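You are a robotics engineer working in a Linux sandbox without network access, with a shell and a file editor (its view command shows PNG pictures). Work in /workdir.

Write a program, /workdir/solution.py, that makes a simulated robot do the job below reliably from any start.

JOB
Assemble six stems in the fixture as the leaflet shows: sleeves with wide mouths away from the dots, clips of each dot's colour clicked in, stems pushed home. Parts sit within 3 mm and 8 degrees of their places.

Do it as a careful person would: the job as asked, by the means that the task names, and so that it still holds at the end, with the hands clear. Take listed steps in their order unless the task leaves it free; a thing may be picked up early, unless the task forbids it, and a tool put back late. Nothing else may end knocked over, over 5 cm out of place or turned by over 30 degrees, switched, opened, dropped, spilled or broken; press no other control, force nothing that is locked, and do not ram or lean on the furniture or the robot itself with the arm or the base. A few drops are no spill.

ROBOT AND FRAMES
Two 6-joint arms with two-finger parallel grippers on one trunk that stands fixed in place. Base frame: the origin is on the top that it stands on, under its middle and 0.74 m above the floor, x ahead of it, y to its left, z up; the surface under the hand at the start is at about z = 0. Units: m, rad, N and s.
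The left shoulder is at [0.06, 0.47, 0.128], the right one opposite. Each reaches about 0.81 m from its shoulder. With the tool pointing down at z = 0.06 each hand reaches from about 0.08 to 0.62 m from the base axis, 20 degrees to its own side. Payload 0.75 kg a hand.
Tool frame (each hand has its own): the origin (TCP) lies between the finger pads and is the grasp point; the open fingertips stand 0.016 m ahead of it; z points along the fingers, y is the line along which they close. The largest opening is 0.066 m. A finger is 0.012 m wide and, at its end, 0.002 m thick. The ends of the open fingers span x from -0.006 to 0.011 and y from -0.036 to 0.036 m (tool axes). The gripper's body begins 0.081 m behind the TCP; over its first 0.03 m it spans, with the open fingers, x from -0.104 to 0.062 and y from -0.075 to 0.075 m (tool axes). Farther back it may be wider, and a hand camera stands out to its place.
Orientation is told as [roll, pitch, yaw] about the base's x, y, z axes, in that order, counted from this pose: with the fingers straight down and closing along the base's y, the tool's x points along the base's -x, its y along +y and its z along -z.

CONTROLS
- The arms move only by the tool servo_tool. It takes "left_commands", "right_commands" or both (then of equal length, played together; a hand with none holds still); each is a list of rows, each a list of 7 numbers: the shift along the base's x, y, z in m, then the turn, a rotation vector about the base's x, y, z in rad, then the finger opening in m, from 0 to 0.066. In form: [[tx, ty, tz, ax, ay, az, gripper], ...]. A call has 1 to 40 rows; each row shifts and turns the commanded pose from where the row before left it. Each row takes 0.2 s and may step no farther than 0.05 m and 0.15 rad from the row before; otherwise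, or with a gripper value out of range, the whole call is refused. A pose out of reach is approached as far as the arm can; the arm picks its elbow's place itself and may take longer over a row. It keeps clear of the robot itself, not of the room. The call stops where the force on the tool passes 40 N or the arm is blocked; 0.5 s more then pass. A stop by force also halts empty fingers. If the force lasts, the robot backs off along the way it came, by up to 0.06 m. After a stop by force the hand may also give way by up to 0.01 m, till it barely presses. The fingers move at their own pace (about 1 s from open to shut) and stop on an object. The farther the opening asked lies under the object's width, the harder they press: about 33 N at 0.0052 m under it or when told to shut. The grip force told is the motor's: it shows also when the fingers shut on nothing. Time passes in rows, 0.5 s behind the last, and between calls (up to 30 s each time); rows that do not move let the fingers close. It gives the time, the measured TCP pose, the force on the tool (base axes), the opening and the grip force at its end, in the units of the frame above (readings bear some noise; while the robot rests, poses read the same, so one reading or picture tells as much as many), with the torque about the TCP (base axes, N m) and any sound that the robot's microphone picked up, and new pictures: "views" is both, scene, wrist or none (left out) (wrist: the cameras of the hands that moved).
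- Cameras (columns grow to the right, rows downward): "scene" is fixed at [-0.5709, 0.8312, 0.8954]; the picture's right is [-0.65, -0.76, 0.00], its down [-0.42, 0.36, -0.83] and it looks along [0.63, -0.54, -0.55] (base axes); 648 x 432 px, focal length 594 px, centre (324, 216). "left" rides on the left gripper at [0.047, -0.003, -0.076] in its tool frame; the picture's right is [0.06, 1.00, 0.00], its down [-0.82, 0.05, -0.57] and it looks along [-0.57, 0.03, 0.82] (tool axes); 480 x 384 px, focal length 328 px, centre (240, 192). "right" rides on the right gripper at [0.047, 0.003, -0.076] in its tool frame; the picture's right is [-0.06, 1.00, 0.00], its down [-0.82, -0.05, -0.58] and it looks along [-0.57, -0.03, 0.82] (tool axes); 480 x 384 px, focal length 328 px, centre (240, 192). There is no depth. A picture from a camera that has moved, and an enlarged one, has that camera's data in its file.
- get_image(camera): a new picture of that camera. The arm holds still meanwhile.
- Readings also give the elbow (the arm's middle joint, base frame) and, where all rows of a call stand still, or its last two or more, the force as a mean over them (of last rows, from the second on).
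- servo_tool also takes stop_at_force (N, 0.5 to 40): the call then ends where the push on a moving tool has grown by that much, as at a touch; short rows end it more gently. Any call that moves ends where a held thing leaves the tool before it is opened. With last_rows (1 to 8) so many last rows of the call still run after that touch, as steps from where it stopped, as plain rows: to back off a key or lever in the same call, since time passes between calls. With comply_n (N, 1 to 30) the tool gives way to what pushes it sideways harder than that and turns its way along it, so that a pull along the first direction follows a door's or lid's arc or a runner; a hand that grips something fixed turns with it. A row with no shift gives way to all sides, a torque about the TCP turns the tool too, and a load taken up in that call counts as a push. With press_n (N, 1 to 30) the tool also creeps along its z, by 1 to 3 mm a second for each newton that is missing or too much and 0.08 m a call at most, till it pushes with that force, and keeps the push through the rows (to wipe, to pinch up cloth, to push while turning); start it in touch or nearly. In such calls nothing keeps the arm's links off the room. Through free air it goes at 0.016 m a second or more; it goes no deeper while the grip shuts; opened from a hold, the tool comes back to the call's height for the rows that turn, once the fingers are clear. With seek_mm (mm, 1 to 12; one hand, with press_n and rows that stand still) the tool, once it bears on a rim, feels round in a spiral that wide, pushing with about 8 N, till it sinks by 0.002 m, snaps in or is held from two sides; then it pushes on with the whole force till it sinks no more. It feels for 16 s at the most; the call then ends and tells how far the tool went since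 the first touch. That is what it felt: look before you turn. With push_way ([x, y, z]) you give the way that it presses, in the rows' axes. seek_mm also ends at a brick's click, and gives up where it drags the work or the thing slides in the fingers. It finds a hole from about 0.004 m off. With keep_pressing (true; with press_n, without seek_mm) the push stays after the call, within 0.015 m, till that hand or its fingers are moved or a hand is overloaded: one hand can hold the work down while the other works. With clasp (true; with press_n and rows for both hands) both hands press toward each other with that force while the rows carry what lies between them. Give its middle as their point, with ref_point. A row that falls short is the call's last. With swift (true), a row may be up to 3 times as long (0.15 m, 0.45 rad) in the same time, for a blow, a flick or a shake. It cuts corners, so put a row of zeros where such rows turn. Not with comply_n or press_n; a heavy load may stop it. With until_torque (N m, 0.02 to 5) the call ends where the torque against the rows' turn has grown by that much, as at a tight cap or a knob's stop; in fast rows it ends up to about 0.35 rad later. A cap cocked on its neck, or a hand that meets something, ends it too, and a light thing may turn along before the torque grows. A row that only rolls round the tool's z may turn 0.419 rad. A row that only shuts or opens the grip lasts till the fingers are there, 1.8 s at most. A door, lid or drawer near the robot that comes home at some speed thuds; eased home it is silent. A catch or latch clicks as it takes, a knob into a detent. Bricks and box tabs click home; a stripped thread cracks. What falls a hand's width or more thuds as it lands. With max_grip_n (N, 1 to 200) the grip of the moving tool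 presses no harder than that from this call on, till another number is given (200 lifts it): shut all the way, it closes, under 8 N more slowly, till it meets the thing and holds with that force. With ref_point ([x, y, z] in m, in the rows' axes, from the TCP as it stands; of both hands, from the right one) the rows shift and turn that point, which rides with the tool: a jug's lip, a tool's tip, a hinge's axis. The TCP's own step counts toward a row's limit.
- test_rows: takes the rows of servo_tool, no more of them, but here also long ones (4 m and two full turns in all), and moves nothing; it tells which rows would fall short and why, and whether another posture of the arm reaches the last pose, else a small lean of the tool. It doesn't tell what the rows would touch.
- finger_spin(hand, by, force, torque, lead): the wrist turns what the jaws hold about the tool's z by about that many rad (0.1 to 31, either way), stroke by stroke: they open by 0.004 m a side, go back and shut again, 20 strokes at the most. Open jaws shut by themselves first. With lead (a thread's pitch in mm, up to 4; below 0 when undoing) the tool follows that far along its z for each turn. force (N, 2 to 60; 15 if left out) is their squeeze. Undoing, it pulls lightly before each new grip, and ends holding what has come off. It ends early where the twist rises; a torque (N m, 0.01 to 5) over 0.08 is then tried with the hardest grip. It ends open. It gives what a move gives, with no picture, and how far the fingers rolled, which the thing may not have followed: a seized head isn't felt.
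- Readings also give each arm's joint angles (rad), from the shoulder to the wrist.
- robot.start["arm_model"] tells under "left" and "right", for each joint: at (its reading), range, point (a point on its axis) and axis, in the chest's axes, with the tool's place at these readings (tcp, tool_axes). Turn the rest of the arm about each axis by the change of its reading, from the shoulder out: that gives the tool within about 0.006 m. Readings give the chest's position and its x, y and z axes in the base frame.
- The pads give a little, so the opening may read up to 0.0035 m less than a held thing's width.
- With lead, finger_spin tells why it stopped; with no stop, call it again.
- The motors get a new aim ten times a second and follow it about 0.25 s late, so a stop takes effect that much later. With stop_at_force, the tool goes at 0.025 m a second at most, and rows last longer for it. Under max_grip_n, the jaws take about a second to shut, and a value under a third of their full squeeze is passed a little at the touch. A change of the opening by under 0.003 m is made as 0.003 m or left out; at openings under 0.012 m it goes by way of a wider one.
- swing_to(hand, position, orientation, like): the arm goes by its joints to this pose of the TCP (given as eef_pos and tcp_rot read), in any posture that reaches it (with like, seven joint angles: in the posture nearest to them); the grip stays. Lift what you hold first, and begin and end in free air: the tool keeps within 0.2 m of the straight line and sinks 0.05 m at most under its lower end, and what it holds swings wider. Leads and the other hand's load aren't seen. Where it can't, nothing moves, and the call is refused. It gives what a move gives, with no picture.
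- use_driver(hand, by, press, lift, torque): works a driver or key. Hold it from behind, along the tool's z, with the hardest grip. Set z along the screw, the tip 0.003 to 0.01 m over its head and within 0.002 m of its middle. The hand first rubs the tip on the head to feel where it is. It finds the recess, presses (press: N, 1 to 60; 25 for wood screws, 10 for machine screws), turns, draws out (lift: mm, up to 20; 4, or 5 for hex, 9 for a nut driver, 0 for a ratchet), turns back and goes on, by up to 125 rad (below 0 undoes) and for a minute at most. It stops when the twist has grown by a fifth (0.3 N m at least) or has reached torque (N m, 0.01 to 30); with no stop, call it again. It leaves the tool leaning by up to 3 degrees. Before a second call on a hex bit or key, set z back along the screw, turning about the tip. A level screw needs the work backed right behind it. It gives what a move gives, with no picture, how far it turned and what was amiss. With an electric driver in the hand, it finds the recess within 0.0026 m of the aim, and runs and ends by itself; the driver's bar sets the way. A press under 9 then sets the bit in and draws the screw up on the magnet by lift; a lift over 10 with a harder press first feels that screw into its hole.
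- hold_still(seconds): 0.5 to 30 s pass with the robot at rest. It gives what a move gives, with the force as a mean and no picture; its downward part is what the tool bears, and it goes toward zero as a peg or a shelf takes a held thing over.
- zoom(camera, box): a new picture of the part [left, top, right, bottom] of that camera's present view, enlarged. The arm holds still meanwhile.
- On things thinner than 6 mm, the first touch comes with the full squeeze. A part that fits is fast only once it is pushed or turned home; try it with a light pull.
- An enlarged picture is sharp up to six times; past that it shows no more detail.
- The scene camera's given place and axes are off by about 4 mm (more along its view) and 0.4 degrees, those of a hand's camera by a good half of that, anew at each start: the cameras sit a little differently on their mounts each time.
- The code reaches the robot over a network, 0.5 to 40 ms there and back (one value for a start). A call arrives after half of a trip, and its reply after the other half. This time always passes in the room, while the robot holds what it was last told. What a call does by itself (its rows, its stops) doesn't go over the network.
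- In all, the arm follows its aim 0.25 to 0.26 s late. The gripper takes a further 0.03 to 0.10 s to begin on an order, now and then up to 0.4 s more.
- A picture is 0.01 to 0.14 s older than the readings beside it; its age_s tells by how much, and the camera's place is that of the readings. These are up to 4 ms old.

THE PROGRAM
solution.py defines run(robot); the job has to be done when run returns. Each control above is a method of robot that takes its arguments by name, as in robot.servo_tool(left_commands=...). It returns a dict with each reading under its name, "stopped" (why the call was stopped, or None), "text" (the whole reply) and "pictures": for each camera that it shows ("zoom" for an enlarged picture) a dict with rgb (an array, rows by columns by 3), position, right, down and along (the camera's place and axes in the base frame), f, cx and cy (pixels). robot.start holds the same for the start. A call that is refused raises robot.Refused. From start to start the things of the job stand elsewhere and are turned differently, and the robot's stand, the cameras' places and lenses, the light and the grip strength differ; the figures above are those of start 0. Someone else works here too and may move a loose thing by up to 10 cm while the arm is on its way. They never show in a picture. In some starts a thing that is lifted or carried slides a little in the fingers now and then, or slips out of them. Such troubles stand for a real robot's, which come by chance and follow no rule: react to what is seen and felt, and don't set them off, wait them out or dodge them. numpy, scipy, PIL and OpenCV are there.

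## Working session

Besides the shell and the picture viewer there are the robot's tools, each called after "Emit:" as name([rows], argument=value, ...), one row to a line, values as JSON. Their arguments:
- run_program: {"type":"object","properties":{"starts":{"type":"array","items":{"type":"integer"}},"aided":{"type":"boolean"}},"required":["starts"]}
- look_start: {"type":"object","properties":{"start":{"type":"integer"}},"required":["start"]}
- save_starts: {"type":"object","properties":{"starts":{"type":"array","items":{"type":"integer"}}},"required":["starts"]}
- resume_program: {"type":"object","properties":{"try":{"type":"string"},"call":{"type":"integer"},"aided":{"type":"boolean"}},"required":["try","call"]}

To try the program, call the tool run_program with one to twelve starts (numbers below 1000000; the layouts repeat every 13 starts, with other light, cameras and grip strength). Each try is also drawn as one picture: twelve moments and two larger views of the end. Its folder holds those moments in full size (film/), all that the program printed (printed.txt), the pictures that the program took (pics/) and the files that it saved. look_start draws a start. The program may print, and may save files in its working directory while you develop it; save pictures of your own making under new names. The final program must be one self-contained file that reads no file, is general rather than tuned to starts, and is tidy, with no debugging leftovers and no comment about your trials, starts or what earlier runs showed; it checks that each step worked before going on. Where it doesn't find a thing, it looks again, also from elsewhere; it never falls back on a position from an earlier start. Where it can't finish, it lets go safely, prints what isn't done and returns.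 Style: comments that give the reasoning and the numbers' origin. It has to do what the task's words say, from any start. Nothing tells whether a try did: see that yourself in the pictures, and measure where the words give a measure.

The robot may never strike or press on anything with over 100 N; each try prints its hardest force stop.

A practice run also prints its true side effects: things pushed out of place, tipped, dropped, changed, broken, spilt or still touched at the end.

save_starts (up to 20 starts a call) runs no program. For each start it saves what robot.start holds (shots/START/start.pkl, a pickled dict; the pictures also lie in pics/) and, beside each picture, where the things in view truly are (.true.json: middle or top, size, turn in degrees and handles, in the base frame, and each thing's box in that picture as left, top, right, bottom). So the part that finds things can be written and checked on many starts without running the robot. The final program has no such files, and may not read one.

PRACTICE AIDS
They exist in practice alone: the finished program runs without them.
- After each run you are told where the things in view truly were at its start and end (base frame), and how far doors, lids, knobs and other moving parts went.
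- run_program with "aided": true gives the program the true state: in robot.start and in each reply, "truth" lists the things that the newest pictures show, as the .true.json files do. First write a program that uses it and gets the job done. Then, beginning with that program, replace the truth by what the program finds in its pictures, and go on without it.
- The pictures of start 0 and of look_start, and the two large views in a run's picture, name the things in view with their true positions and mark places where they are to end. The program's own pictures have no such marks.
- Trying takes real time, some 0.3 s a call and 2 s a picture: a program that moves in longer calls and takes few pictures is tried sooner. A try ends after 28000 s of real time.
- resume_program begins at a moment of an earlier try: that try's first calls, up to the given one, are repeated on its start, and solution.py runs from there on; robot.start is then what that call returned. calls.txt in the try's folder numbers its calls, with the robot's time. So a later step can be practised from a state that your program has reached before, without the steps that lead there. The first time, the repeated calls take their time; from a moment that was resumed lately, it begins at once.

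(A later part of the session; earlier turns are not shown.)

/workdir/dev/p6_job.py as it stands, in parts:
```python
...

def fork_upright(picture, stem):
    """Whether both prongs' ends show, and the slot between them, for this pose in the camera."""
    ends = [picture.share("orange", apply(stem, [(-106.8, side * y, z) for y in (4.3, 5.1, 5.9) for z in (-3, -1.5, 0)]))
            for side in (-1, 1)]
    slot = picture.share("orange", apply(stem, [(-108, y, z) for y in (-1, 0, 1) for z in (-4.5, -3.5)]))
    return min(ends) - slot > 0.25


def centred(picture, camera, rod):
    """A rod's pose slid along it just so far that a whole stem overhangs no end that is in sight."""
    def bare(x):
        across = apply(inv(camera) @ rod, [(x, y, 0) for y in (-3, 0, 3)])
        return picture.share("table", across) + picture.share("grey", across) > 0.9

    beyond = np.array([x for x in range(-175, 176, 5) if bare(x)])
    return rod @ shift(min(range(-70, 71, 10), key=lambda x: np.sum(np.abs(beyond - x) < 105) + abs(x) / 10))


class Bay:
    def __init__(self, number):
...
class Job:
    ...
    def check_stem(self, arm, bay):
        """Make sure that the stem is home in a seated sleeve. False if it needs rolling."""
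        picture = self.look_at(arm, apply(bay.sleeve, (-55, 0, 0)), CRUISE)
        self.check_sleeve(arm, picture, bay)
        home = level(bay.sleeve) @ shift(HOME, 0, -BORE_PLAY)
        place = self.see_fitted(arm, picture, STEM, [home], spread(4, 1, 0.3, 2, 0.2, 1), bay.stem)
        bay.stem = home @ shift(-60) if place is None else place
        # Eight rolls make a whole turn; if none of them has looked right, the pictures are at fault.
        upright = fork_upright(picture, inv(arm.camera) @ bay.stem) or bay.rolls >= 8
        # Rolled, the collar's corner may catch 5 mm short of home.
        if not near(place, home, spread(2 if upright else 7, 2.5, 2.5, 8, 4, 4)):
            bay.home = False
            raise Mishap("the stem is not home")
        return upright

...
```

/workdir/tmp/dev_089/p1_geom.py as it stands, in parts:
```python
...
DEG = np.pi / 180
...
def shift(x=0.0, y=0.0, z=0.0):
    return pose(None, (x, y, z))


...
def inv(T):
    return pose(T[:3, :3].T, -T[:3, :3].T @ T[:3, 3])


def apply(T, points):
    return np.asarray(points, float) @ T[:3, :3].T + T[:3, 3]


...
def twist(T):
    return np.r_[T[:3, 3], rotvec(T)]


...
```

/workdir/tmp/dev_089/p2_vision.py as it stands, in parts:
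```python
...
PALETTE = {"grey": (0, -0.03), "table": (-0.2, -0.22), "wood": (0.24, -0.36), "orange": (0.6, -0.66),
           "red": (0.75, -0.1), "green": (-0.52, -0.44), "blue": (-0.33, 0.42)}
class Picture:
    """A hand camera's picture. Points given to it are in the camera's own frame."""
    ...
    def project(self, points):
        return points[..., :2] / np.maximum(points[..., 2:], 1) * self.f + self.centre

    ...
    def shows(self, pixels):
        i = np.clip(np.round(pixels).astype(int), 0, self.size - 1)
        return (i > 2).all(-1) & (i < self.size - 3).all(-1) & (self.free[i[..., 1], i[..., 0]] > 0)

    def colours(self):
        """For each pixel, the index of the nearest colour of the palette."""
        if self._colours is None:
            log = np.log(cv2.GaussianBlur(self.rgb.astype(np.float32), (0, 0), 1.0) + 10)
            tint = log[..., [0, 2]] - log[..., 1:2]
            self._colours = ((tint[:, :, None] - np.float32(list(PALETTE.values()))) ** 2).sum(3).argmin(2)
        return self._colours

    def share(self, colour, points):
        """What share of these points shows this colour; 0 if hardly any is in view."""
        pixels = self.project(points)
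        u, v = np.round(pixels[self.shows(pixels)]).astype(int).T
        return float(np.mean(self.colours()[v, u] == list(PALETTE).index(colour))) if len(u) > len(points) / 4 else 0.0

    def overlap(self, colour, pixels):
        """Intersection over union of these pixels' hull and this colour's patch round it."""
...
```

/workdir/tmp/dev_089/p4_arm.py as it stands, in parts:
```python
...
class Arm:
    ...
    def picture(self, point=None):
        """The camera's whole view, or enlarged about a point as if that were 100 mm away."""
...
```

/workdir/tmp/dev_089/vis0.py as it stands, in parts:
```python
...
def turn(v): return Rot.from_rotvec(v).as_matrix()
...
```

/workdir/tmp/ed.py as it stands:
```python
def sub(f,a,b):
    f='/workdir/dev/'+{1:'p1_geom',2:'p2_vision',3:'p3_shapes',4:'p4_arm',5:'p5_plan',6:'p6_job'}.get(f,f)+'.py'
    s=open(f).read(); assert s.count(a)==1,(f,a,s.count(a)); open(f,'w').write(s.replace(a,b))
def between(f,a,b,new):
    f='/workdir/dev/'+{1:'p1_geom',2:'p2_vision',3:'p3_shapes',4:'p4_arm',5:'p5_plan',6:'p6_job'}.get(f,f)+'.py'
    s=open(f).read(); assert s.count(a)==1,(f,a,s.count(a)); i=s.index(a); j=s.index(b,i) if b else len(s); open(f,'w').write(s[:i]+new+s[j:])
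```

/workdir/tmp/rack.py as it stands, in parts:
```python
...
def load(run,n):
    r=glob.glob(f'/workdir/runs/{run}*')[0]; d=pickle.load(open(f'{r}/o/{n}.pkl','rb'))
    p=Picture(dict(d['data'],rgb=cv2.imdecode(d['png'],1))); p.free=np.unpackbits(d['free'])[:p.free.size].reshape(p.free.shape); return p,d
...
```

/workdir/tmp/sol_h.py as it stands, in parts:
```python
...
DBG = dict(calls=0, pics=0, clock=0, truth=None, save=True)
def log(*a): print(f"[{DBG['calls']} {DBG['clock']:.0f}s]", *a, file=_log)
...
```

```bash
cd /workdir; cat tmp/roll2.py; echo ------; cat tmp/lib0.py | head -30; ls -d runs/*/o | awk -F'[/_]' '{print $2}' | uniq -c | tr '\n' ' '; sed -n 140,230p dev/p2_vision.py; nproc
```

```text
from off import *
from rack import load
DBG['save']=False
T=[]
for run,n in (('049_start145',751),('049_start145',856),('049_start148',600),('045_start136',612)):
    p,d=load(run,n); m=d['ms'][-1]; c=p.project(apply(m['pose'],(-95,0,0))).round().astype(int)
    im=np.pad(p.rgb,((50,50),(50,50),(0,0)))[c[1]:c[1]+100,c[0]:c[0]+100]; im=cv2.resize(im,None,fx=4,fy=4,interpolation=cv2.INTER_CUBIC); o=im.copy()
    px=Match(p,STEM.shape,m['pose'],m['cov']*1e-4)._view(m['pose'])[0]
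    for u in ((px-c+50+.5)*4).round().astype(int):
        if 0<=u[0]<400 and 0<=u[1]<400: o[u[1]-1:u[1]+2,u[0]-1:u[0]+2]=(0,255,255)
    T.append(np.vstack([im,o])[...,::-1])
cv2.imwrite('/workdir/tmp/a.png',np.hstack(T))
------
import numpy as np, pickle, time
from PIL import Image
from scipy.spatial.transform import Rotation as Rot
R0=np.diag([-1.,1.,-1.])
def rpy(r,p,y): return Rot.from_euler('xyz',[r,p,y]).as_matrix()@R0
class B:
    def __init__(s,robot):
        s.r=robot; s.last=dict(robot.start); s.log=[]; s.n=0
        s.g={h:robot.start[h+'_gripper_width'] for h in('left','right')}
    def pose(s,h): return np.array(s.last[h+'_eef_pos']), rpy(*s.last[h+'_tcp_rot'])
    def call(s,**k):
        k.setdefault('views','none')
        r=s.r.servo_tool(**k); s.last.update(r)
        return r
    def rel(s,h,d,rv=(0,0,0),g=None,step=0.04,astep=0.12,hold=0,**k):
        if g is not None: s.g[h]=g
        d=np.array(d,float); rv=np.array(rv,float)
        n=max(1,int(np.ceil(max(np.linalg.norm(d)/step,np.linalg.norm(rv)/astep))))
        rows=[[*map(float,d/n),*map(float,rv/n),min(s.g[h],0.066)]]*n+[[0,0,0,0,0,0,min(s.g[h],0.066)]]*hold
        for i in range(0,len(rows),40):
            r=s.call(**{h+'_commands':rows[i:i+40]},**k)
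            if r['stopped']: print('STOP',r['stopped']); break
        return r
    def go(s,h,p,R,**k):
        p0,Ra=s.pose(h)
        r=s.rel(h,np.array(p)-p0,Rot.from_matrix(R@Ra.T).as_rotvec(),**k)
        p1,Rb=s.pose(h)
        if 0: print(h,'go',np.round(p,4),'err mm',np.round((p1-p)*1000,1),'deg',np.round(np.degrees(Rot.from_matrix(Rb@R.T).as_rotvec()),2),'F',s.last[h+'_force'],'t',s.last['clock'])
        return r
    def snap(s,cam,name,box=None):
      2 030       1 031       1 032       1 033       4 034       4 035       4 036       3 037       4 039       5 040       6 042      12 043       1 044      12 045       1 046       1 047      12 049       1 050       1 051       1 052       1 053      12 054       1 055       6 058       4 059      12 060       1 061       1 063      12 064       1 065       1 066       1 067       1 068       1 069       1 070       1 071       1 072       1 073       1 074      12 075       2 079       8 080       1 081       1 082      12 083      12 084      12 085      12 086       4 088       4 090       8 095         self.score, self.seen, self.whole, self.merit = 0.0, 0, 0.0, -np.inf
        for start, sigma in self._starts():
            self._refine(start, sigma)

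    def _unblocked(self, points):
        keep = points[:, 2] > 20
        for shape, place in self.blockers:
            keep &= ~shape.hides(apply(inv(place), points), inv(place)[:3, 3], 0.7)
        return keep

    def _view(self, T):
        """The edge points in sight: pixels, normals, and the pixels' derivatives by a twist."""
        edges = self.shape.edges(inv(T)[:3, 3])
        edges = edges[self._unblocked(apply(T, edges[:, :3]))]
        points = apply(T, edges[:, :3])
        pixels = self.picture.project(points)
        lens = np.concatenate([np.tile(np.eye(2), (len(points), 1, 1)), -points[:, :2, None] / points[:, 2:, None]], 2)
        by_shift = lens @ T[:3, :3] * (self.picture.f / points[:, 2, None, None])
        tangents = (by_shift @ edges[:, 3:, None])[..., 0]
        normals = tangents[:, ::-1] * [1, -1] / (np.linalg.norm(tangents, axis=1, keepdims=True) + 1e-9)
        return pixels, normals, np.concatenate([by_shift, np.cross(edges[:, None, :3], by_shift)], 2)

    def _starts(self):
        """Where the guess is looser than an edge search can span, try a grid of poses within
        2.5 sigma, each at every shift in the picture, and start from the best few."""
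        pixels, normals, slopes = self._view(self.guess)
        inside = self.picture.shows(pixels)
        if inside.sum() < 10:
            return []
        root = np.linalg.cholesky(self.covariance)
        slopes = slopes[inside] @ root
        across = (normals[inside, None] @ slopes)[:, 0]
        if norm(across) / np.sqrt(len(across)) < 1.2:
            return [(self.guess, 2.0)]
        shifting = slopes.mean(0)
        others = np.linalg.svd(shifting)[2][2:].T
        _, sizes, modes = np.linalg.svd(across @ others / np.sqrt(len(across)), full_matrices=False)
        pitch = 2.0
        while np.prod(2 * np.floor(2.5 * sizes / pitch) + 1) > 130:
            pitch *= 1.1
        axes = [np.arange(-np.floor(2.5 * s / pitch), np.floor(2.5 * s / pitch) + 1) * pitch / max(s, 1e-9) for s in sizes]
        grid = np.stack(np.meshgrid(*axes), -1).reshape(-1, 4)
        grid = grid[np.linalg.norm(grid, axis=1) < 3] @ modes @ others.T
        reach = int(min(3 * np.linalg.norm(shifting, axis=1).max() + 2, 60))
        maps = [np.pad(cv2.GaussianBlur(m, (0, 0), 0.5 * pitch), 2 * reach) for m in self.picture.edge_maps()]
        moves = np.stack(np.meshgrid(*[np.arange(-reach, reach + 1)] * 2), -1) @ np.linalg.pinv(shifting).T
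        found = []
        for deviation in grid:
            pixels, normals, _ = self._view(self.guess @ untwist(root @ deviation))
            kinds = np.round(np.arctan2(normals[:, 1], normals[:, 0]) * 8 / np.pi).astype(int) % 8
            close = ((pixels > -reach) & (pixels < self.picture.size + reach - 1)).all(1)
            stride = close.sum() // 250 + 1
            votes = np.zeros(moves.shape[:2], np.float32)
            for (u, v), kind in zip(np.round(pixels[close][::stride]).astype(int) + reach, kinds[close][::stride]):
                votes += maps[kind][v:v + 2 * reach + 1, u:u + 2 * reach + 1]
            votes *= stride * np.exp(-0.01 * ((moves + deviation) ** 2).sum(2))
            best = np.unravel_index(votes.argmax(), votes.shape)
            found.append((votes[best], deviation + moves[best]))
        found.sort(key=lambda item: -item[0])
        return [(self.guess @ untwist(root @ deviation), 1.2 * pitch) for _, deviation in found[:4]]

    def _refine(self, T, first_sigma):
        """Gauss-Newton steps on the edges' offsets, with an ever narrower search."""
        # A seventh unknown is how many pixels fatter shade and blur make the thing look,
        # lest that be taken for its being nearer.
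        stiffness, fat = block_diag(np.linalg.inv(self.covariance), 1 / 0.5 ** 2), 0.0
        for sigma in np.r_[np.geomspace(first_sigma, 1.0, 6), 1.0, 1.0]:
            outline, normals, slopes = self._view(T)
            inside = self.picture.shows(outline)
            if inside.sum() < 10:
                return
            pixels, normals = outline[inside], normals[inside]
            outward = np.sign(((pixels - pixels.mean(0)) * normals).sum(1))
            offsets, likely = self.picture.nearest_edges(pixels + fat * outward[:, None] * normals, normals, sigma)
            rows = np.c_[(normals[:, None] @ slopes[inside])[:, 0], outward]
            deviation, step = np.r_[twist(inv(self.guess) @ T), fat], np.zeros(7)
            # Neighbouring points err alike, so together they count as 40 at most, of 0.4 px each.
            trust = likely * min(1, 40 / len(rows)) / 0.4 ** 2
            for _ in range(3):
                weights = trust / (1 + ((offsets - rows @ step) / (0.7 * sigma)) ** 2)
                normal = rows.T * weights @ rows
                step = np.linalg.solve(normal + stiffness, rows.T @ (weights * offsets) - stiffness @ deviation)
            T, fat = T @ untwist(step[:6]), fat + step[6]
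        information = normal[:6, :6] - np.outer(normal[6, :6], normal[6, :6]) / (normal[6, 6] + stiffness[6, 6])
        # A long thing may be fitted to a shadow, but then the table shows through it.
        core = apply(T, self.shape.core)
        score, weight = likely.mean() * (1 - self.picture.share("table", core[self._unblocked(core)])), len(likely)
        # A clip's edges are much the same from all sides, so its colour has to decide.
        # Glare may wash out half of it, though.
        if self.shape.faces:
            share, shading = self._likeness(T)
2
```

```bash
cd /workdir/tmp; cat off.py | head -20; cat rack.py | head -20; cat > forkset.py <<'E'
from off import *
from rack import load
import glob, re
DBG['save']=False
out=[]
for d in sorted(glob.glob('/workdir/runs/0[4-9]*_start*')):
    if not os.path.exists(d+'/o') or not os.path.exists(d+'/log.txt'): continue
    run=os.path.basename(d)
    if run[:3]<'045': continue
    L=open(d+'/log.txt').read()
    pics=[int(x) for x in re.findall(r'match sleeve pic(\d+)[^\n]*\n[^\n]*located[^\n]*\n(?:[^\n]*TRUE[^\n]*\n)?[^\n]*match stem pic\1 ',L)]
    for n in sorted(set(pics)):
        f=f'{d}/o/{n}.pkl'
        if not os.path.exists(f): continue
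        k=pickle.load(open(f,'rb')); m=k['ms'][-1]
        if m['name']!='stem' or sum(x['name']=='sleeve' for x in k['ms'])!=3: continue
        out.append((run,n))
print(len(out)); pickle.dump(out,open('forkset.pkl','wb'))
E
time python forkset.py
```

```text
import sys,pickle,os; os.chdir('/workdir/tmp'); sys.path.insert(0,'/workdir/tmp')
from sol_h import *
class Fake:
    class Refused(Exception): pass
def job_at(run,ck):
    import glob; r=glob.glob(f'/workdir/runs/{run}*')[0]; f=Fake(); f.start=pickle.load(open(r+'/start.pkl','rb')); return load_job(f,f'{r}/ck/{ck}.pkl')
Fake.test_rows=lambda s,**k: dict(text='every row is in reach')

def shot(job, run, n):
    import glob; r=glob.glob(f'/workdir/runs/{run}*')[0]; d=pickle.load(open(f'{r}/o/{n}.pkl','rb')); a=d['arm']
    arm=job.arms[a['side']=='left']; arm.q=a['q']; arm.base=a['base']; arm.mount=a['mount']; arm.width=a['width']
    for _ in range(4): arm.state[LOCAL]+=gap(arm.hand,a['hand'])
    p=Picture(dict(d['data'],rgb=cv2.imdecode(d['png'],1)))
    for polygon in finger_shadows(arm.width): p.cover(apply(inv(arm.mount), polygon))
    return arm,p,d['truth']
from off import *
import glob
def rack_shape(w=3.7,l=115,h=8.0):
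    shape = Shape("wood")
    for (x, y, z0, z1) in ((115, 25, 0, h), (l, w, h, 16)):
        shape.box((-x, -y, z0), (x, y, z1))
        shape.chain([(-x, -y, z1), (x, -y, z1), (x, y, z1), (-x, y, z1)], [30, int(y/2)+1] * 2)
    return shape
def load(run,n):
    r=glob.glob(f'/workdir/runs/{run}*')[0]; d=pickle.load(open(f'{r}/o/{n}.pkl','rb'))
    p=Picture(dict(d['data'],rgb=cv2.imdecode(d['png'],1))); p.free=np.unpackbits(d['free'])[:p.free.size].reshape(p.free.shape); return p,d
if __name__=='__main__':
    DBG['save']=False
    T=[]
    for n in (483,495,506,520):
        p,d=load('043_start125',n); a=d['arm']; cam=a['hand']@a['mount']
        g=shift(221-313.3,-291,0)@turn(z=(-82 if n>490 else -87)*DEG) if n>490 else shift(212-313.3,-293,0)@turn(z=-87*DEG)
        for w,l in ((3,115),(3.5,115),(4,115),(4.5,115),(3.5,112),(3.5,110)):
            m=Match(p,rack_shape(w,l),inv(cam)@g,np.diag(spread(5,5,1,.3,.3,1.5)**2)); print(n,w,l,round(m.score,2),m.seen,fmt(cam@m.pose))
        m=Match(p,rack_shape(3.5,115),inv(cam)@g,np.diag(spread(5,5,1,.3,.3,1.5)**2)); px=m._view(m.pose)[0]; im=cv2.convertScaleAbs(p.rgb,alpha=1.3)
1521
real	0m2.926s
user	0m0.827s
sys	0m0.171s
```

```bash
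cd /workdir/tmp; sed -n 230,262p ../dev/p2_vision.py; grep -n "def locate" -A32 ../dev/p4_arm.py | head -70; cat > forkfeat.py <<'E'
from off import *
from rack import load
import glob, re, sys
DBG['save']=False
S=pickle.load(open('forkset.pkl','rb'))
part=int(sys.argv[1]); S=S[part::2]
BOX=[((-85,-8.2,-5),(-92.9,8.2,5)),((-92.9,2.9,-4.8),(-108,7.25,4.8)),((-92.9,-2.9,-4.8),(-108,-7.25,4.8)),((-76,-4.1,-4.1),(-85,4.1,4.1))]
CORN=[np.array(list(product(*zip(a,b))),float) for a,b in BOX]
res=[]
for run,n in S:
    p,d=load(run,n); m=d['ms'][-1]; stem=m['pose']
    ends=[p.share("orange", apply(stem, [(-106.8, side * y, z) for y in (4.3, 5.1, 5.9) for z in (-3, -1.5, 0)])) for side in (-1, 1)]
    slot=p.share("orange", apply(stem, [(-108, y, z) for y in (-1, 0, 1) for z in (-4.5, -3.5)]))
    dd=twist(inv(m['guess'])@stem); dd[3:]/=DEG
    c=p.project(apply(stem,(-95,0,0))).round().astype(int)
    if not p.shows(c[None].astype(float))[0]: continue
    crop=np.pad(p.rgb,((50,50),(50,50),(0,0)))[c[1]:c[1]+100,c[0]:c[0]+100]
    res.append(dict(run=run,n=n,ends=ends,slot=slot,d=dd,score=m['score'],crop=crop,c=c,pose=stem,guess=m['guess'],f=p.f,centre=p.centre,side=d['arm']['side'],sleeve=max((x for x in d['ms'] if x['name']=='sleeve'),key=lambda x:x['merit'])['pose']))
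pickle.dump(res,open(f'forkfeat{part}.pkl','wb'))
E
time (python forkfeat.py 0 & python forkfeat.py 1; wait)
```

```text
            share, shading = self._likeness(T)
            score *= min(1, 2 * share)
            weight = self.picture.overlap(self.shape.colour, outline) ** 3 * (max(share, 0.5) * shading) ** 2
        merit = weight * score ** 2 * np.exp(-0.005 * deviation @ stiffness @ deviation)
        if merit > self.merit:
            self.pose, self.information, self.merit = T, information, merit
            self.score, self.seen, self.whole = score, len(likely), inside.mean()

    def _likeness(self, T):
        """From 0 to 1, how well the colour of the faces in sight fits, and how well their shades."""
        eye, samples, misfits = inv(T)[:3, 3], [], []
        for normal, face in self.shape.faces:
            points = apply(T, face[:, :3])
            pixels = self.picture.project(points)
            keep = self.picture.shows(pixels) & self._unblocked(points)
            if normal @ eye > 0.45 * norm(eye) and keep.sum() > 3:
                u, v = np.round(pixels[keep]).astype(int).T
                misfit = self.picture.log[v, u].mean(1) - face[keep, 3]
                samples += list(points[keep])
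                misfits += list(misfit - misfit.mean())
        if not samples:
            return 0.0, 0.0
        # Shadows and gloss alone make a misfit of about 0.15.
        return self.picture.share(self.shape.colour, np.array(samples)), 1 / (1 + (max(np.std(misfits) - 0.15, 0) / 0.2) ** 2)
212:    def locate(self, picture, shape, guesses, loose, blockers=()):
213-        return self.believe(max((self.sight(picture, shape, guess, loose, blockers) for guess in guesses), key=lambda s: s.merit))
214-
215:    def locate_held(self, picture, shape, guess, loose, slides):
216-        """The same for a thing between the fingers; poses are in the hand's frame. It pivots about
217-        the pads. It is taken to have slid down or tipped `slides` times as far if that fits clearly better."""
218-        lever = np.eye(6)
219-        lever[:3, 3:] = np.cross(inv(guess)[:3, 3] * (1, 0, 0), np.eye(3)).T
220-        matches = {s: Match(picture, shape, inv(self.mount) @ guess, lever @ np.diag((loose * (1, 1, s, 1, s, 1)) ** 2) @ lever.T)
221-                   for s in {1, slides}}
222-        match = matches[slides if matches[slides].merit > 1.1 * matches[1].merit else 1]
223-        return self.mount @ match.pose if match.score >= ENOUGH - 0.05 and match.seen >= 20 else None
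224-
225-    def follow_tip(self, picture):
226-        """A stem may have tipped in the fingers, which shows at its far end alone. So raise its
227-        model about the pads until the top of the tip leaves the stem's colour, which at this
228-        grazing angle pales to that of wood."""
229-        pads = shift(inv(self.held)[0, 3])
230-        for pitch in np.arange(15, -20, -0.2) * DEG:
231-            held = self.held @ pads @ turn(y=pitch) @ inv(pads)
232-            top = apply(inv(self.mount) @ held, [(106.5, y, 4.3) for y in (-2, 0, 2)])
233-            if picture.share("orange", top) + picture.share("wood", top) == 0:
234-                return held
235-        return self.held
236-
237-    def lifted(self, place, rise):
238-        """This pose moved along the camera's line of sight until it lies so much higher."""
239-        ray = self.camera[:3, 3] - place[:3, 3]
240-        return shift(*ray * rise / ray[2]) @ place
241-
242-    def aimed(self, hand, point):
243-        """This pose slid sideways until the point shows just short of the fingertips, in the
244-        part of the picture that the fingers leave free (5 to 25 degrees off the hand's z)."""
245-        eye, ray = apply(hand, self.mount[:3, 3]), hand[:3, :3] @ (-np.tan(17 * DEG), 0, 1)
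246-        return shift(*(point - eye - ray * (point[2] - eye[2]) / ray[2])) @ hand
247-
real	0m9.509s
user	0m16.903s
sys	0m1.661s
```

```bash
cd /workdir/tmp; cat > fork2.py <<'E'
from off import *
R=pickle.load(open('forkfeat0.pkl','rb'))+pickle.load(open('forkfeat1.pkl','rb'))
R.sort(key=lambda r:(r['run'],r['n']))
BOX=[((-85,-8.2,-5),(-92.9,8.2,5)),((-92.9,2.9,-4.8),(-108,7.25,4.8)),((-92.9,-2.9,-4.8),(-108,-7.25,4.8))]
CORN=[np.array(list(product(*zip(a,b))),float) for a,b in BOX]
def pic(r):
    p=Picture(dict(rgb=r['crop'],f=r['f'],cx=r['centre'][0]+.5-(r['c'][0]-50),cy=r['centre'][1]+.5-(r['c'][1]-50))); return p
if __name__=='__main__':
    v=np.array([min(r['ends'])-r['slot'] for r in R]); dy=np.array([r['d'][1] for r in R]); sc=np.array([r['score'] for r in R])
    print(len(R),np.histogram(v,np.arange(-1,1.11,.1)))
    print(np.histogram(dy[v>.25],np.arange(-4,4.1,.5)))
    print(np.histogram(sc[v>.25],np.arange(0.3,.9,.05)))
    for r,a in zip(R,v):
        if r['run']=='095_start505' : print(r['n'],np.round(r['ends'],2),round(r['slot'],2),r['d'].round(1),round(r['score'],2), (inv(r['pose'])[:3,3]).round())
E
python fork2.py
```

```text
1521 (array([   8,    4,    1,    4,    0,    3,    2,    0,    3,    0,   13,    1,    0,    1,    0,    3,   15,   49,  271,    0, 1143]), array([-1. , -0.9, -0.8, -0.7, -0.6, -0.5, -0.4, -0.3, -0.2, -0.1, -0. ,  0.1,  0.2,  0.3,  0.4,  0.5,  0.6,  0.7,  0.8,  0.9,  1. ,  1.1]))
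(array([  0,   0,   1,   2,   9,  75, 241, 406, 419, 284,  45,   0,   0,   0,   0,   0]), array([-4. , -3.5, -3. , -2.5, -2. , -1.5, -1. , -0.5,  0. ,  0.5,  1. ,  1.5,  2. ,  2.5,  3. ,  3.5,  4. ]))
(array([  0,   0,   0,   0,   0,  13, 246, 718, 450,  55,   0,   0]), array([0.3 , 0.35, 0.4 , 0.45, 0.5 , 0.55, 0.6 , 0.65, 0.7 , 0.75, 0.8 , 0.85, 0.9 ]))
249 [1. 1.] 0.0 [ 0.5  0.8 -0.4  1.6  0.3  0.2] 0.62 [-175.    5.  115.]
643 [1. 1.] 0.0 [ 0.4 -0.8 -0.3 -2.1  0.3 -0.1] 0.67 [-176.   -2.  114.]
909 [1. 1.] 0.33 [-2.1 -1.7 -0.4  1.8  0.4  0.2] 0.58 [-173.    8.  116.]
920 [0.67 0.89] 0.33 [-2.2 -1.8 -0.3  0.8  0.2  0.4] 0.6 [-249.    4.  118.]
931 [1. 1.] 0.5 [-0.1 -1.8 -0.4  1.4  0.5  0.2] 0.61 [-252.    3.  117.]
980 [1. 1.] 0.0 [ 0.5 -0.4 -0.3 -1.9  0.3  0.2] 0.66 [-176.   -2.  114.]
1029 [1. 1.] 0.0 [ 0.8  0.9 -0.4  1.1  0.3  0.5] 0.63 [-177.    4.  116.]
1122 [0.89 1.  ] 0.0 [ 0.7  0.8 -0.2 -0.2  0.1 -0.1] 0.64 [-175.   -1.  116.]
1124 [1. 1.] 0.0 [ 0.5  0.6  0.1 -1.3  0.1 -0.2] 0.63 [-175.   -3.  116.]
1127 [1. 1.] 0.0 [ 0.7  1.1 -0.4 -0.9  0.5  0.4] 0.68 [-176.   -4.  117.]
1130 [0.78 1.  ] 0.0 [ 0.6 -0.3  0.   0.4  0.   0.1] 0.62 [-177.    1.  118.]
1133 [1. 1.] 0.0 [-0.2 -2.7 -0.4  1.1  0.4  0.6] 0.61 [-218.    5.  120.]
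1144 [1. 1.] 0.5 [ 0.1 -1.8 -0.4  0.9  0.5  0.1] 0.62 [-252.    2.  118.]
1147 [0.89 0.33] 0.5 [-1.4  0.8 -0.4  0.8  0.4 -1. ] 0.59 [-218.   -7.  119.]
1157 [0.78 1.  ] 0.17 [ 0.6 -2.4 -0.4  0.2  0.5  0.9] 0.62 [-252.    3.  118.]
1160 [1. 1.] 0.17 [-0.8 -2.1 -0.5 -0.7  0.5  0. ] 0.61 [-219.    0.  119.]
1163 [1. 1.] 0.0 [ 0.5 -0.5 -0.1 -1.1  0.2  0.3] 0.69 [-175.   -3.  117.]
1166 [0.67 1.  ] 0.0 [ 0.3  0.9 -0.2  0.6  0.2  0.1] 0.61 [-177.   -1.  118.]
1169 [1. 1.] 0.0 [ 0.6  0.8 -0.4  0.2  0.2  0.4] 0.65 [-174.    2.  116.]
1172 [1. 1.] 0.0 [ 0.5  1.  -0.3 -0.5  0.3  0.4] 0.64 [-176.   -2.  118.]
1175 [1. 1.] 0.0 [ 0.7 -0.5 -0.2 -1.8  0.3  0.3] 0.69 [-176.   -3.  118.]
```

```bash
cd /workdir/tmp; cat > fork3.py <<'E'
from fork2 import *
def iou(p,T):
    like=(p.colours()==list(PALETTE).index('orange'))
    best=0
    def mask(T):
        m=np.zeros(like.shape,np.uint8)
        for c in CORN: cv2.fillConvexPoly(m,np.int32(np.round(cv2.convexHull(np.float32(p.project(apply(T,c))))*8)),1,8,3)
        return m
    region=np.zeros(like.shape,np.uint8)
    cv2.fillConvexPoly(region,np.int32(cv2.convexHull(np.float32(p.project(apply(T,np.array(list(product((-90,-118),(-13,13),(-9,9))),float)))))),1)
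    out=[]
    for roll in (0,45,90,135):
        b=(0,)
        for x in np.arange(-8,3.1,1):
            for y in np.arange(-3,3.1,.75):
                m=mask(T@shift(x,y,0)@turn(x=roll*DEG))&region
                s=(m&like).sum()/((m|(like&region)).sum()+1)
                b=max(b,(s,x,y))
        out.append(b)
    return out
if __name__=='__main__':
    import sys
    k=int(sys.argv[1])
    sel=[i for i,r in enumerate(R) if min(r['ends'])-r['slot']<.75 or abs(r['d'][1])>1.4 or i%8==0][k::2]
    res={i:iou(pic(R[i]),R[i]['pose']) for i in sel}
    pickle.dump(res,open(f'fork3_{k}.pkl','wb')); print(len(sel))
E
time (python fork3.py 0 & python fork3.py 1; wait)
cat > fork4.py <<'E'
from fork2 import *
res={**pickle.load(open('fork3_0.pkl','rb')),**pickle.load(open('fork3_1.pkl','rb'))}
rows=[]
for i,o in res.items():
    r=R[i]; s=[x[0] for x in o]; rows.append((s[0]-max(s[1:]),i,s,o))
rows.sort(key=lambda x:x[0])
T=[]
for m,i,s,o in rows[:77]:
    r=R[i]; v=min(r['ends'])-r['slot']
    im=cv2.resize(cv2.convertScaleAbs(r['crop'][15:85,15:85],alpha=1.3),None,fx=2,fy=2,interpolation=cv2.INTER_CUBIC)[...,::-1].copy()
    cv2.putText(im,f"{m:.2f} v{v:.1f} y{r['d'][1]:.1f}",(1,11),0,.4,(255,255,255),1); cv2.putText(im,f"{r['run'][:3]}_{r['run'][9:]} {r['n']}",(1,135),0,.4,(255,255,0),1); T.append(im)
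cv2.imwrite('a.png',np.vstack([np.hstack(T[i:i+11]) for i in range(0,77,11)]))
print(np.histogram([x[0] for x in rows],np.arange(-.3,.3,.02)))
E
python fork4.py
```

```text
128
128
(array([  0,   1,   5,   9,   7,   9,  10,   4,   3,   0,   0,   0,   3,  81, 110,  13,   1,   0,   0,   0,   0,   0,   0,   0,   0,   0,   0,   0,   0]), array([-0.3 , -0.28, -0.26, -0.24, -0.22, -0.2 , -0.18, -0.16, -0.14, -0.12, -0.1 , -0.08, -0.06, -0.04, -0.02,  0.  ,  0.02,  0.04,  0.06,  0.08,  0.1 ,  0.12,  0.14,  0.16,  0.18,  0.2 ,  0.22,  0.24,  0.26,  0.28]))
real	0m4.002s
user	0m7.784s
sys	0m0.112s
```

View /workdir/tmp/a.png

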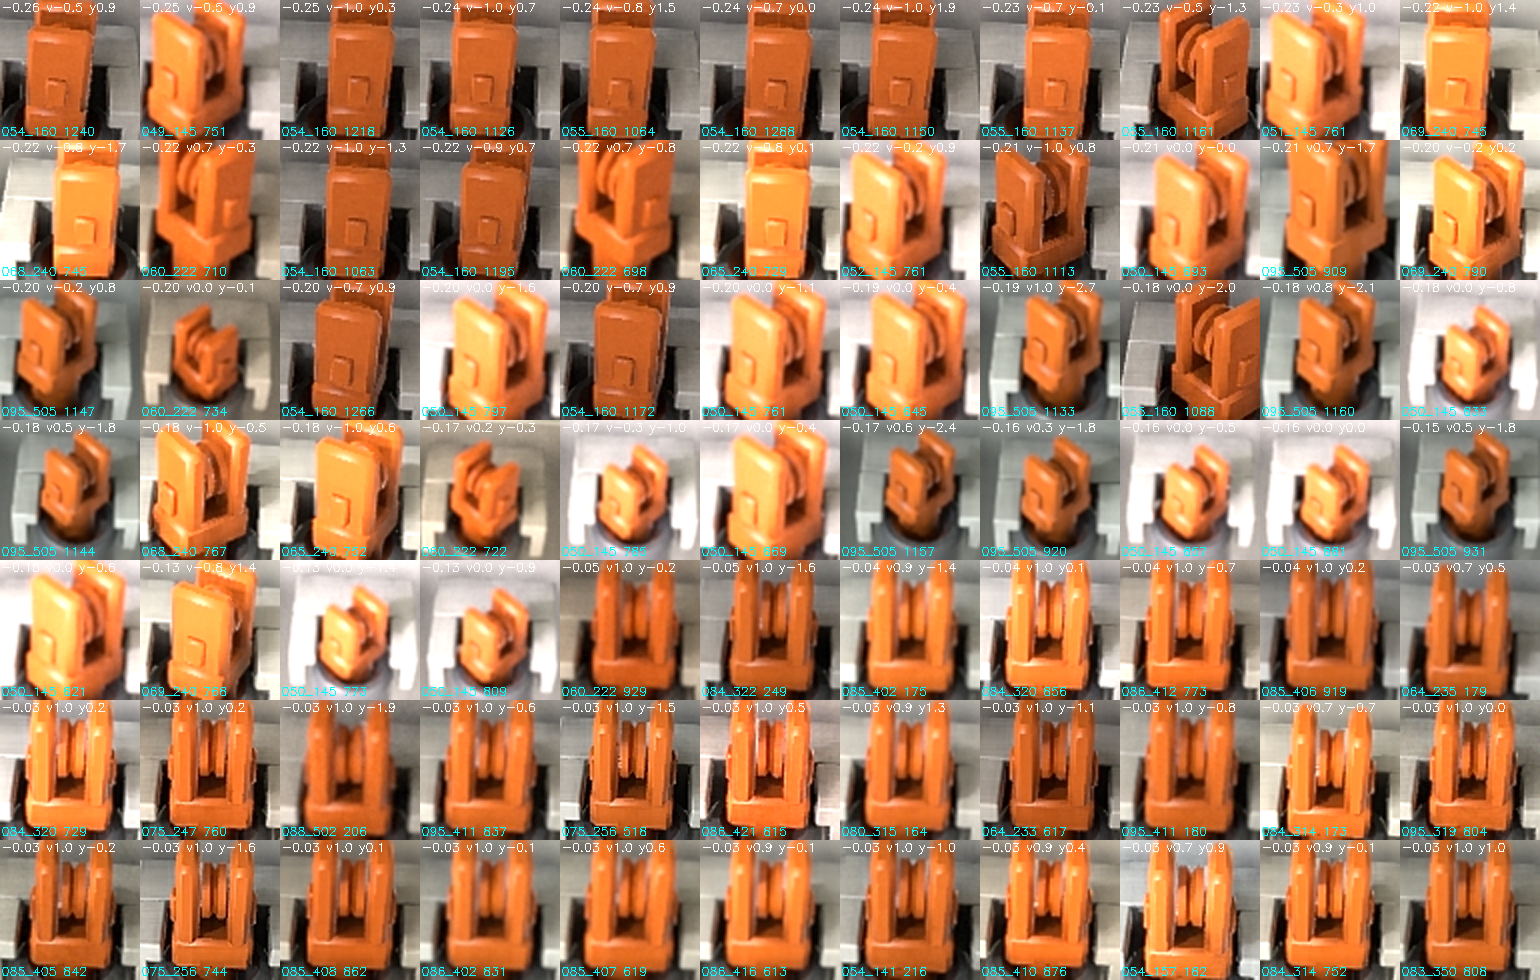

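```bash
cd /workdir/tmp; cat > fork5.py <<'E'
from fork2 import *
import sys
res={**pickle.load(open('fork3_0.pkl','rb')),**pickle.load(open('fork3_1.pkl','rb'))}
rolled={i for i,o in res.items() if o[0][0]-max(x[0] for x in o[1:])<-.1}
def margin(p,stem,head,xs,ys):
    def fit(roll): return max(p.overlap("orange", p.project(apply(stem @ shift(x, y) @ turn(x=roll*DEG), head))) for x in xs for y in ys)
    s=[fit(r) for r in (0,45,90,135)]
    return s[0]-max(s[1:])
k=int(sys.argv[1])
idx=sorted(set(range(0,len(R),5))|set(res))
P={i:pic(R[i]) for i in idx}
variants=[((-108,-85),7.6,4.9),((-108,-85),8.2,5),((-107,-83),7.8,4.9),((-108,-88),7.6,4.9)][k::2]
for xr,w,h in variants:
    head=np.array(list(product(xr,(-w,w),(-h,h))),float)
    for key in ('pose','guess'):
        m={i:margin(P[i],R[i][key],head,(-6,-4,-2,0,2),(-2,-1,0,1,2)) for i in idx}
        a=np.sort([m[i] for i in idx if i in rolled]); b=np.sort([m[i] for i in idx if i not in rolled])
        print(xr,w,h,key,'rolled',(a[-6:]*100).round(1),'upright',(b[:6]*100).round(1),np.median(b).round(3))
E
time (python fork5.py 0 & python fork5.py 1; wait)
```

```text
(-108, -85) 8.2 5 pose rolled [-2.8 -2.6 -2.5 -1.8 -1.5 -1.3] upright [-0.4 -0.1  0.2  0.3  0.3  0.5] 0.021
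(-108, -85) 8.2 5 guess rolled [-2.6 -2.4 -2.2 -2.  -1.9 -1.8] upright [0.3 0.7 0.7 0.8 0.9 0.9] 0.025
(-108, -88) 7.6 4.9 pose rolled [-2.7 -2.6 -2.5 -2.3 -1.6 -0.5] upright [-0.4 -0.1 -0.1  0.1  0.2  0.3] 0.022
(-108, -88) 7.6 4.9 guess rolled [-3.5 -3.4 -2.6 -2.5 -1.9 -1.4] upright [-0.2  0.2  0.4  0.4  0.4  0.5] 0.021
(-108, -85) 7.6 4.9 pose rolled [-2.8 -2.8 -2.2 -1.7 -1.2 -1. ] upright [-0.7 -0.6 -0.4 -0.4 -0.4 -0.4] 0.011
(-108, -85) 7.6 4.9 guess rolled [-3.7 -3.6 -3.5 -2.9 -1.1 -1.1] upright [-1.2 -0.8 -0.5 -0.4 -0.4 -0.3] 0.015
(-107, -83) 7.8 4.9 pose rolled [-3.3 -2.6 -2.4 -1.4 -1.2 -0.6] upright [-1.5 -1.4 -1.3 -1.  -1.  -0.8] 0.011
(-107, -83) 7.8 4.9 guess rolled [-3.9 -3.4 -3.3 -2.9 -2.5 -2.4] upright [-1.2 -1.1 -1.  -1.  -0.9 -0.9] 0.008
real	0m12.440s
user	0m24.154s
sys	0m0.208s
```

```bash
cd /workdir/tmp; cat > fork6.py <<'E'
from fork2 import *
import sys
res={**pickle.load(open('fork3_0.pkl','rb')),**pickle.load(open('fork3_1.pkl','rb'))}
rolled={i for i,o in res.items() if o[0][0]-max(x[0] for x in o[1:])<-.1}
def margin(p,T,boxes,reg,xs,ys):
    like=(p.colours()==list(PALETTE).index('orange'))
    def mask(T,boxes):
        m=np.zeros(like.shape,np.uint8)
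        for c in boxes: cv2.fillConvexPoly(m,np.int32(np.round(cv2.convexHull(np.float32(p.project(apply(T,c))))*8)),1,8,3)
        return m
    region=mask(T,[reg])
    def fit(roll):
        b=0
        for x,y in product(xs,ys):
            m=mask(T@shift(x,y,0)@turn(x=roll*DEG),boxes)&region
            b=max(b,(m&like).sum()/((m|(like&region)).sum()+1))
        return b
    s=[fit(r) for r in (0,45,90,135)]
    return s[0]-max(s[1:]),s[0]
def box(x,y,z): return np.array(list(product(x,y,z)),float)
k=int(sys.argv[1])
idx=sorted(set(range(0,len(R),7))|set(res))
P={i:pic(R[i]) for i in idx}
collar=box((-85,-92.9),(-8.2,8.2),(-5,5)); neck=box((-72,-85),(-5,5),(-5,5))
def pr(a,b,e=-108): return [box((-92.9,e),(s*a,s*b),(-4.8,4.8)) for s in (-1,1)]
reg=box((-90,-118),(-13,13),(-9,9))
V={'wheel104':([collar,*pr(2.9,7.25),box((-93,-104),(-3,3),(-4,4))],reg),
   'wheel106':([collar,*pr(2.9,7.25),box((-93,-106),(-3,3),(-3,3))],reg),
   'wheel104+neck':([collar,neck,*pr(2.9,7.25),box((-93,-104),(-3,3),(-4,4))],reg),
   'wheel104+neck small':([collar,neck,*pr(2.9,7.25),box((-93,-104),(-3,3),(-4,4))],box((-98,-118),(-13,13),(-9,9))),
   'solid':([collar,box((-92.9,-108),(-7.25,7.25),(-4.8,4.8))],reg),
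   'solid small':([box((-85,-108),(-7.6,7.6),(-4.8,4.8))],box((-98,-118),(-13,13),(-9,9))),
   }
for name,(boxes,reg) in list(V.items())[k::2]:
    for key in ('pose','guess'):
        m={i:margin(P[i],R[i][key],boxes,reg,(-6,-4,-2,0,2),(-2,-1,0,1,2)) for i in idx}
        a=np.sort([m[i][0] for i in idx if i in rolled]); b=np.sort([m[i][0] for i in idx if i not in rolled])
        print(name,key,'rolled',(a[-6:]*100).round(1),'upright',(b[:6]*100).round(1),np.median(b).round(3),'| own fit',max(m[i][1] for i in idx if i in rolled).round(2),min(m[i][1] for i in idx if i not in rolled).round(2))
E
time (python fork6.py 0 & python fork6.py 1; wait)
```

```text
wheel106 pose rolled [-3.4 -3.2 -3.1 -2.7 -1.4 -1. ] upright [1.8 1.8 2.  2.1 2.2 2.3] 0.045 | own fit 0.81 0.71
wheel106 guess rolled [-6.3 -6.1 -3.8 -3.3 -3.2 -2.7] upright [2.3 2.4 2.6 2.6 2.7 2.7] 0.049 | own fit 0.81 0.7
wheel104+neck small pose rolled [-6.1 -6.  -5.6 -4.7 -3.9 -3.6] upright [5.3 6.1 6.3 6.5 6.5 6.5] 0.088 | own fit 0.78 0.69
wheel104+neck small guess rolled [-7.2 -7.2 -6.7 -5.7 -5.5 -3.6] upright [7.4 7.4 7.5 7.5 7.7 7.7] 0.102 | own fit 0.78 0.69
solid small pose rolled [-2.1 -1.6 -1.2 -0.3  0.3  3.4] upright [2.7 3.  3.  3.2 3.2 3.2] 0.049 | own fit 0.83 0.63
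solid small guess rolled [-3.2 -2.8 -1.   0.6  1.2  1.8] upright [2.4 3.1 3.3 3.5 3.5 3.6] 0.049 | own fit 0.82 0.62
wheel104 pose rolled [-5.3 -4.8 -4.5 -3.4 -3.3 -2.6] upright [2.3 2.6 2.8 3.  3.  3.1] 0.053 | own fit 0.8 0.71
wheel104 guess rolled [-7.4 -7.4 -5.8 -5.1 -4.9 -4.2] upright [3.6 3.8 3.9 3.9 3.9 4. ] 0.063 | own fit 0.8 0.71
wheel104+neck pose rolled [-5.  -4.8 -4.5 -3.5 -3.4 -2.6] upright [2.3 2.6 2.7 3.  3.  3.1] 0.053 | own fit 0.8 0.71
wheel104+neck guess rolled [-6.5 -5.8 -5.7 -5.1 -4.9 -4.2] upright [3.5 3.8 3.9 3.9 3.9 4. ] 0.063 | own fit 0.8 0.71
solid pose rolled [-0.9 -0.8 -0.1  0.4  1.3  1.9] upright [-0.6 -0.5 -0.2 -0.1 -0.   0.1] 0.02 | own fit 0.82 0.68
solid guess rolled [-3.1 -2.8 -0.4 -0.3 -0.2  0.5] upright [-0.1  0.1  0.2  0.4  0.5  0.7] 0.024 | own fit 0.82 0.67
real	0m19.192s
user	0m36.734s
sys	0m0.162s
```

```bash
cd /workdir/tmp; cp -r ../dev dev_095; cat ed.py; cat > e96.py <<'E'
from ed import *
between(6,'def fork_upright(picture, stem):','def centred(','''def fork_upright(picture, stem):
    """Whether the fork's outline fits better upright than with the shaft on any other of its flats.
    The pose in the camera may be 2 mm off to the side, and the stem up to 6 mm short of it."""
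    def block(place, *spans):
        hull = cv2.convexHull(np.float32(picture.project(apply(place, list(product(*spans))))))
        return cv2.fillConvexPoly(np.zeros_like(picture.free), np.int32(np.round(8 * hull)), 1, shift=3)

    def fit(roll, x, y):
        place = stem @ shift(x, y) @ turn(x=roll * DEG)
        one, other = (block(place, (-85, -108), (side * 2.9, side * 7.25), (-4.8, 4.8)) for side in (-1, 1))
        fork = window & (one | other | block(place, (-85, -104), (-3, 3), (-4, 4)))     # the prongs and their wheel
        return (fork & seen).sum() / ((fork | seen).sum() + 1)

    window = picture.free & block(stem, (-98, -118), (-13, 13), (-9, 9))        # the end, where the outlines differ most
    seen = window & (picture.colours() == list(PALETTE).index("orange"))
    return max(product((0, 45, 90, 135), range(-6, 3, 2), range(-2, 3)), key=lambda guess: fit(*guess))[0] == 0


''')
sub(6,'fork_upright(picture, inv(arm.camera) @ bay.stem)','fork_upright(picture, inv(arm.camera) @ home)')
E
python e96.py; cd ..; sed -n 18,48p dev/p6_job.py; cat dev/p1_geom.py dev/p2_vision.py dev/p3_shapes.py dev/p4_arm.py dev/p5_plan.py dev/p6_job.py dev/hooks.py > tmp/sol_h.py; cd tmp; cat > fork7.py <<'E'
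from fork2 import *
from rack import load
import sys
res={**pickle.load(open('fork3_0.pkl','rb')),**pickle.load(open('fork3_1.pkl','rb'))}
rolled={i for i,o in res.items() if o[0][0]-max(x[0] for x in o[1:])<-.1}
k=int(sys.argv[1]); bad=[]; t=time.time()
for i in range(k,len(R),2):
    r=R[i]; p,d=load(r['run'],r['n'])
    u=fork_upright(p,r['guess'])
    if u==(i in rolled): bad.append((r['run'],r['n'],u))
print(bad,len(rolled),(time.time()-t)/len(R)*2)
E
time (python fork7.py 0 & python fork7.py 1; wait)
```

```text
def sub(f,a,b):
    f='/workdir/dev/'+{1:'p1_geom',2:'p2_vision',3:'p3_shapes',4:'p4_arm',5:'p5_plan',6:'p6_job'}.get(f,f)+'.py'
    s=open(f).read(); assert s.count(a)==1,(f,a,s.count(a)); open(f,'w').write(s.replace(a,b))
def between(f,a,b,new):
    f='/workdir/dev/'+{1:'p1_geom',2:'p2_vision',3:'p3_shapes',4:'p4_arm',5:'p5_plan',6:'p6_job'}.get(f,f)+'.py'
    s=open(f).read(); assert s.count(a)==1,(f,a,s.count(a)); i=s.index(a); j=s.index(b,i) if b else len(s); open(f,'w').write(s[:i]+new+s[j:])
    disc = np.array([(x, y, 0) for x in (-4, 0, 4) for y in (-4, 0, 4)])
    return {number: colour for number, colour in product(range(6), CLIPS)
            if picture.share(colour, apply(fixture, disc + (bay_x(number), DOT_Y, PLATE))) > 0.85}


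def fork_upright(picture, stem):
    """Whether the fork's outline fits better upright than with the shaft on any other of its flats.
    The pose in the camera may be 2 mm off to the side, and the stem up to 6 mm short of it."""
    def block(place, *spans):
        hull = cv2.convexHull(np.float32(picture.project(apply(place, list(product(*spans))))))
        return cv2.fillConvexPoly(np.zeros_like(picture.free), np.int32(np.round(8 * hull)), 1, shift=3)

    def fit(roll, x, y):
        place = stem @ shift(x, y) @ turn(x=roll * DEG)
        one, other = (block(place, (-85, -108), (side * 2.9, side * 7.25), (-4.8, 4.8)) for side in (-1, 1))
        fork = window & (one | other | block(place, (-85, -104), (-3, 3), (-4, 4)))     # the prongs and their wheel
        return (fork & seen).sum() / ((fork | seen).sum() + 1)

    window = picture.free & block(stem, (-98, -118), (-13, 13), (-9, 9))        # the end, where the outlines differ most
    seen = window & (picture.colours() == list(PALETTE).index("orange"))
    return max(product((0, 45, 90, 135), range(-6, 3, 2), range(-2, 3)), key=lambda guess: fit(*guess))[0] == 0


def centred(picture, camera, rod):
    """A rod's pose slid along it just so far that a whole stem overhangs no end that is in sight."""
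    def bare(x):
        across = apply(inv(camera) @ rod, [(x, y, 0) for y in (-3, 0, 3)])
        return picture.share("table", across) + picture.share("grey", across) > 0.9

    beyond = np.array([x for x in range(-175, 176, 5) if bare(x)])
    return rod @ shift(min(range(-70, 71, 10), key=lambda x: np.sum(np.abs(beyond - x) < 105) + abs(x) / 10))
[] 48 0.032912897953933824
[] 48 0.03305848470884746
real	0m25.636s
user	0m49.694s
sys	0m0.667s
```

```bash
cd /workdir; grep "MISHAP\|CHECKPOINT" runs/095_start505/log.txt | tail -32; sed -n '1,3p' runs/095_start505/calls.txt; wc -l runs/095_start505/calls.txt; ls tmp/*.txt dev/*.txt 2>/dev/null; ls runs/069_start240 runs/082_*; grep -rn "load_job" --include=*.py . | grep -v "^./tmp/\(sol_h\|off\)\|hooks.py" | head -5
```

```text
[201 382s] CHECKPOINT stem0 201
[249 441s] CHECKPOINT sleeve1 249
[272 478s] CHECKPOINT sleeve2 272
[296 514s] CHECKPOINT sleeve3 296
[319 549s] CHECKPOINT sleeve4 319
[342 583s] CHECKPOINT sleeve5 342
[368 627s] CHECKPOINT clip1 368
[401 671s] CHECKPOINT clip2 401
[454 741s] CHECKPOINT clip3 454
[503 809s] CHECKPOINT clip4 503
[558 882s] CHECKPOINT clip5 558
[593 926s] CHECKPOINT stem1 593
[643 993s] CHECKPOINT stem2 643
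[692 1057s] MISHAP the sleeve does not sit in its cradle
[762 1301s] MISHAP no sleeve can be taken
[821 1484s] MISHAP no sleeve can be taken
[909 1668s] MISHAP the stem is not home
[920 1684s] MISHAP the stem is not home
[931 1698s] CHECKPOINT stem3 931
[980 1762s] CHECKPOINT stem4 980
[1029 1825s] CHECKPOINT stem5 1029
[1044 1846s] MISHAP the stem has slipped out
[1122 1950s] CHECKPOINT check5 1122
[1124 1954s] CHECKPOINT check4 1124
[1127 1959s] CHECKPOINT check3 1127
[1130 1964s] CHECKPOINT check2 1130
[1133 1970s] MISHAP the stem is not home
[1160 2008s] CHECKPOINT check1 1160
[1163 2013s] CHECKPOINT check0 1163
[1166 2019s] CHECKPOINT check5 1166
[1169 2024s] CHECKPOINT check4 1169
[1172 2030s] CHECKPOINT check3 1172
1 2.0 s servo_tool
2 3.4 s servo_tool
3 3.4 s get_image
1176 runs/095_start505/calls.txt
tmp/lay_new.txt
tmp/lay_old.txt
tmp/log.txt
tmp/seats.txt
tmp/tp1.txt
tmp/tp2.txt
runs/069_start240:
calls.txt
ck
film
film.png
log.txt
o
pics
printed.txt
raw.pkl
scene1082.jpg
scene1083.jpg
scene1165.jpg
scene832.jpg
scene833.jpg
scene855.jpg
scene955.jpg
scene956.jpg
solution.py
start.pkl

runs/082_start311:
calls.txt
ck
film
film.png
log.txt
o
pics
printed.txt
raw.pkl
solution.py
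start.pkl
./dev_043/x12.py:2:    job = load_job(robot, '/workdir/runs/030_start8/ck/sleeve0.pkl')
./dev_043/x10.py:2:    job = load_job(robot, '/workdir/runs/027_start5/ck/fit_sleeve3.pkl')
./dev_043/x11.py:2:    job = load_job(robot, '/workdir/runs/027_start5/ck/fit_sleeve0.pkl'); plan = job.plan; arm = job.arms[0]
./dev_043/x14.py:2:    job = load_job(robot, '/workdir/runs/040_start8/ck/clip4.pkl'); arm = job.arms[0]
./dev_043/x9.py:2:    job = load_job(robot, '/workdir/runs/022_start7/ck/fit_sleeve1.pkl'); arm = job.arms[1]
```

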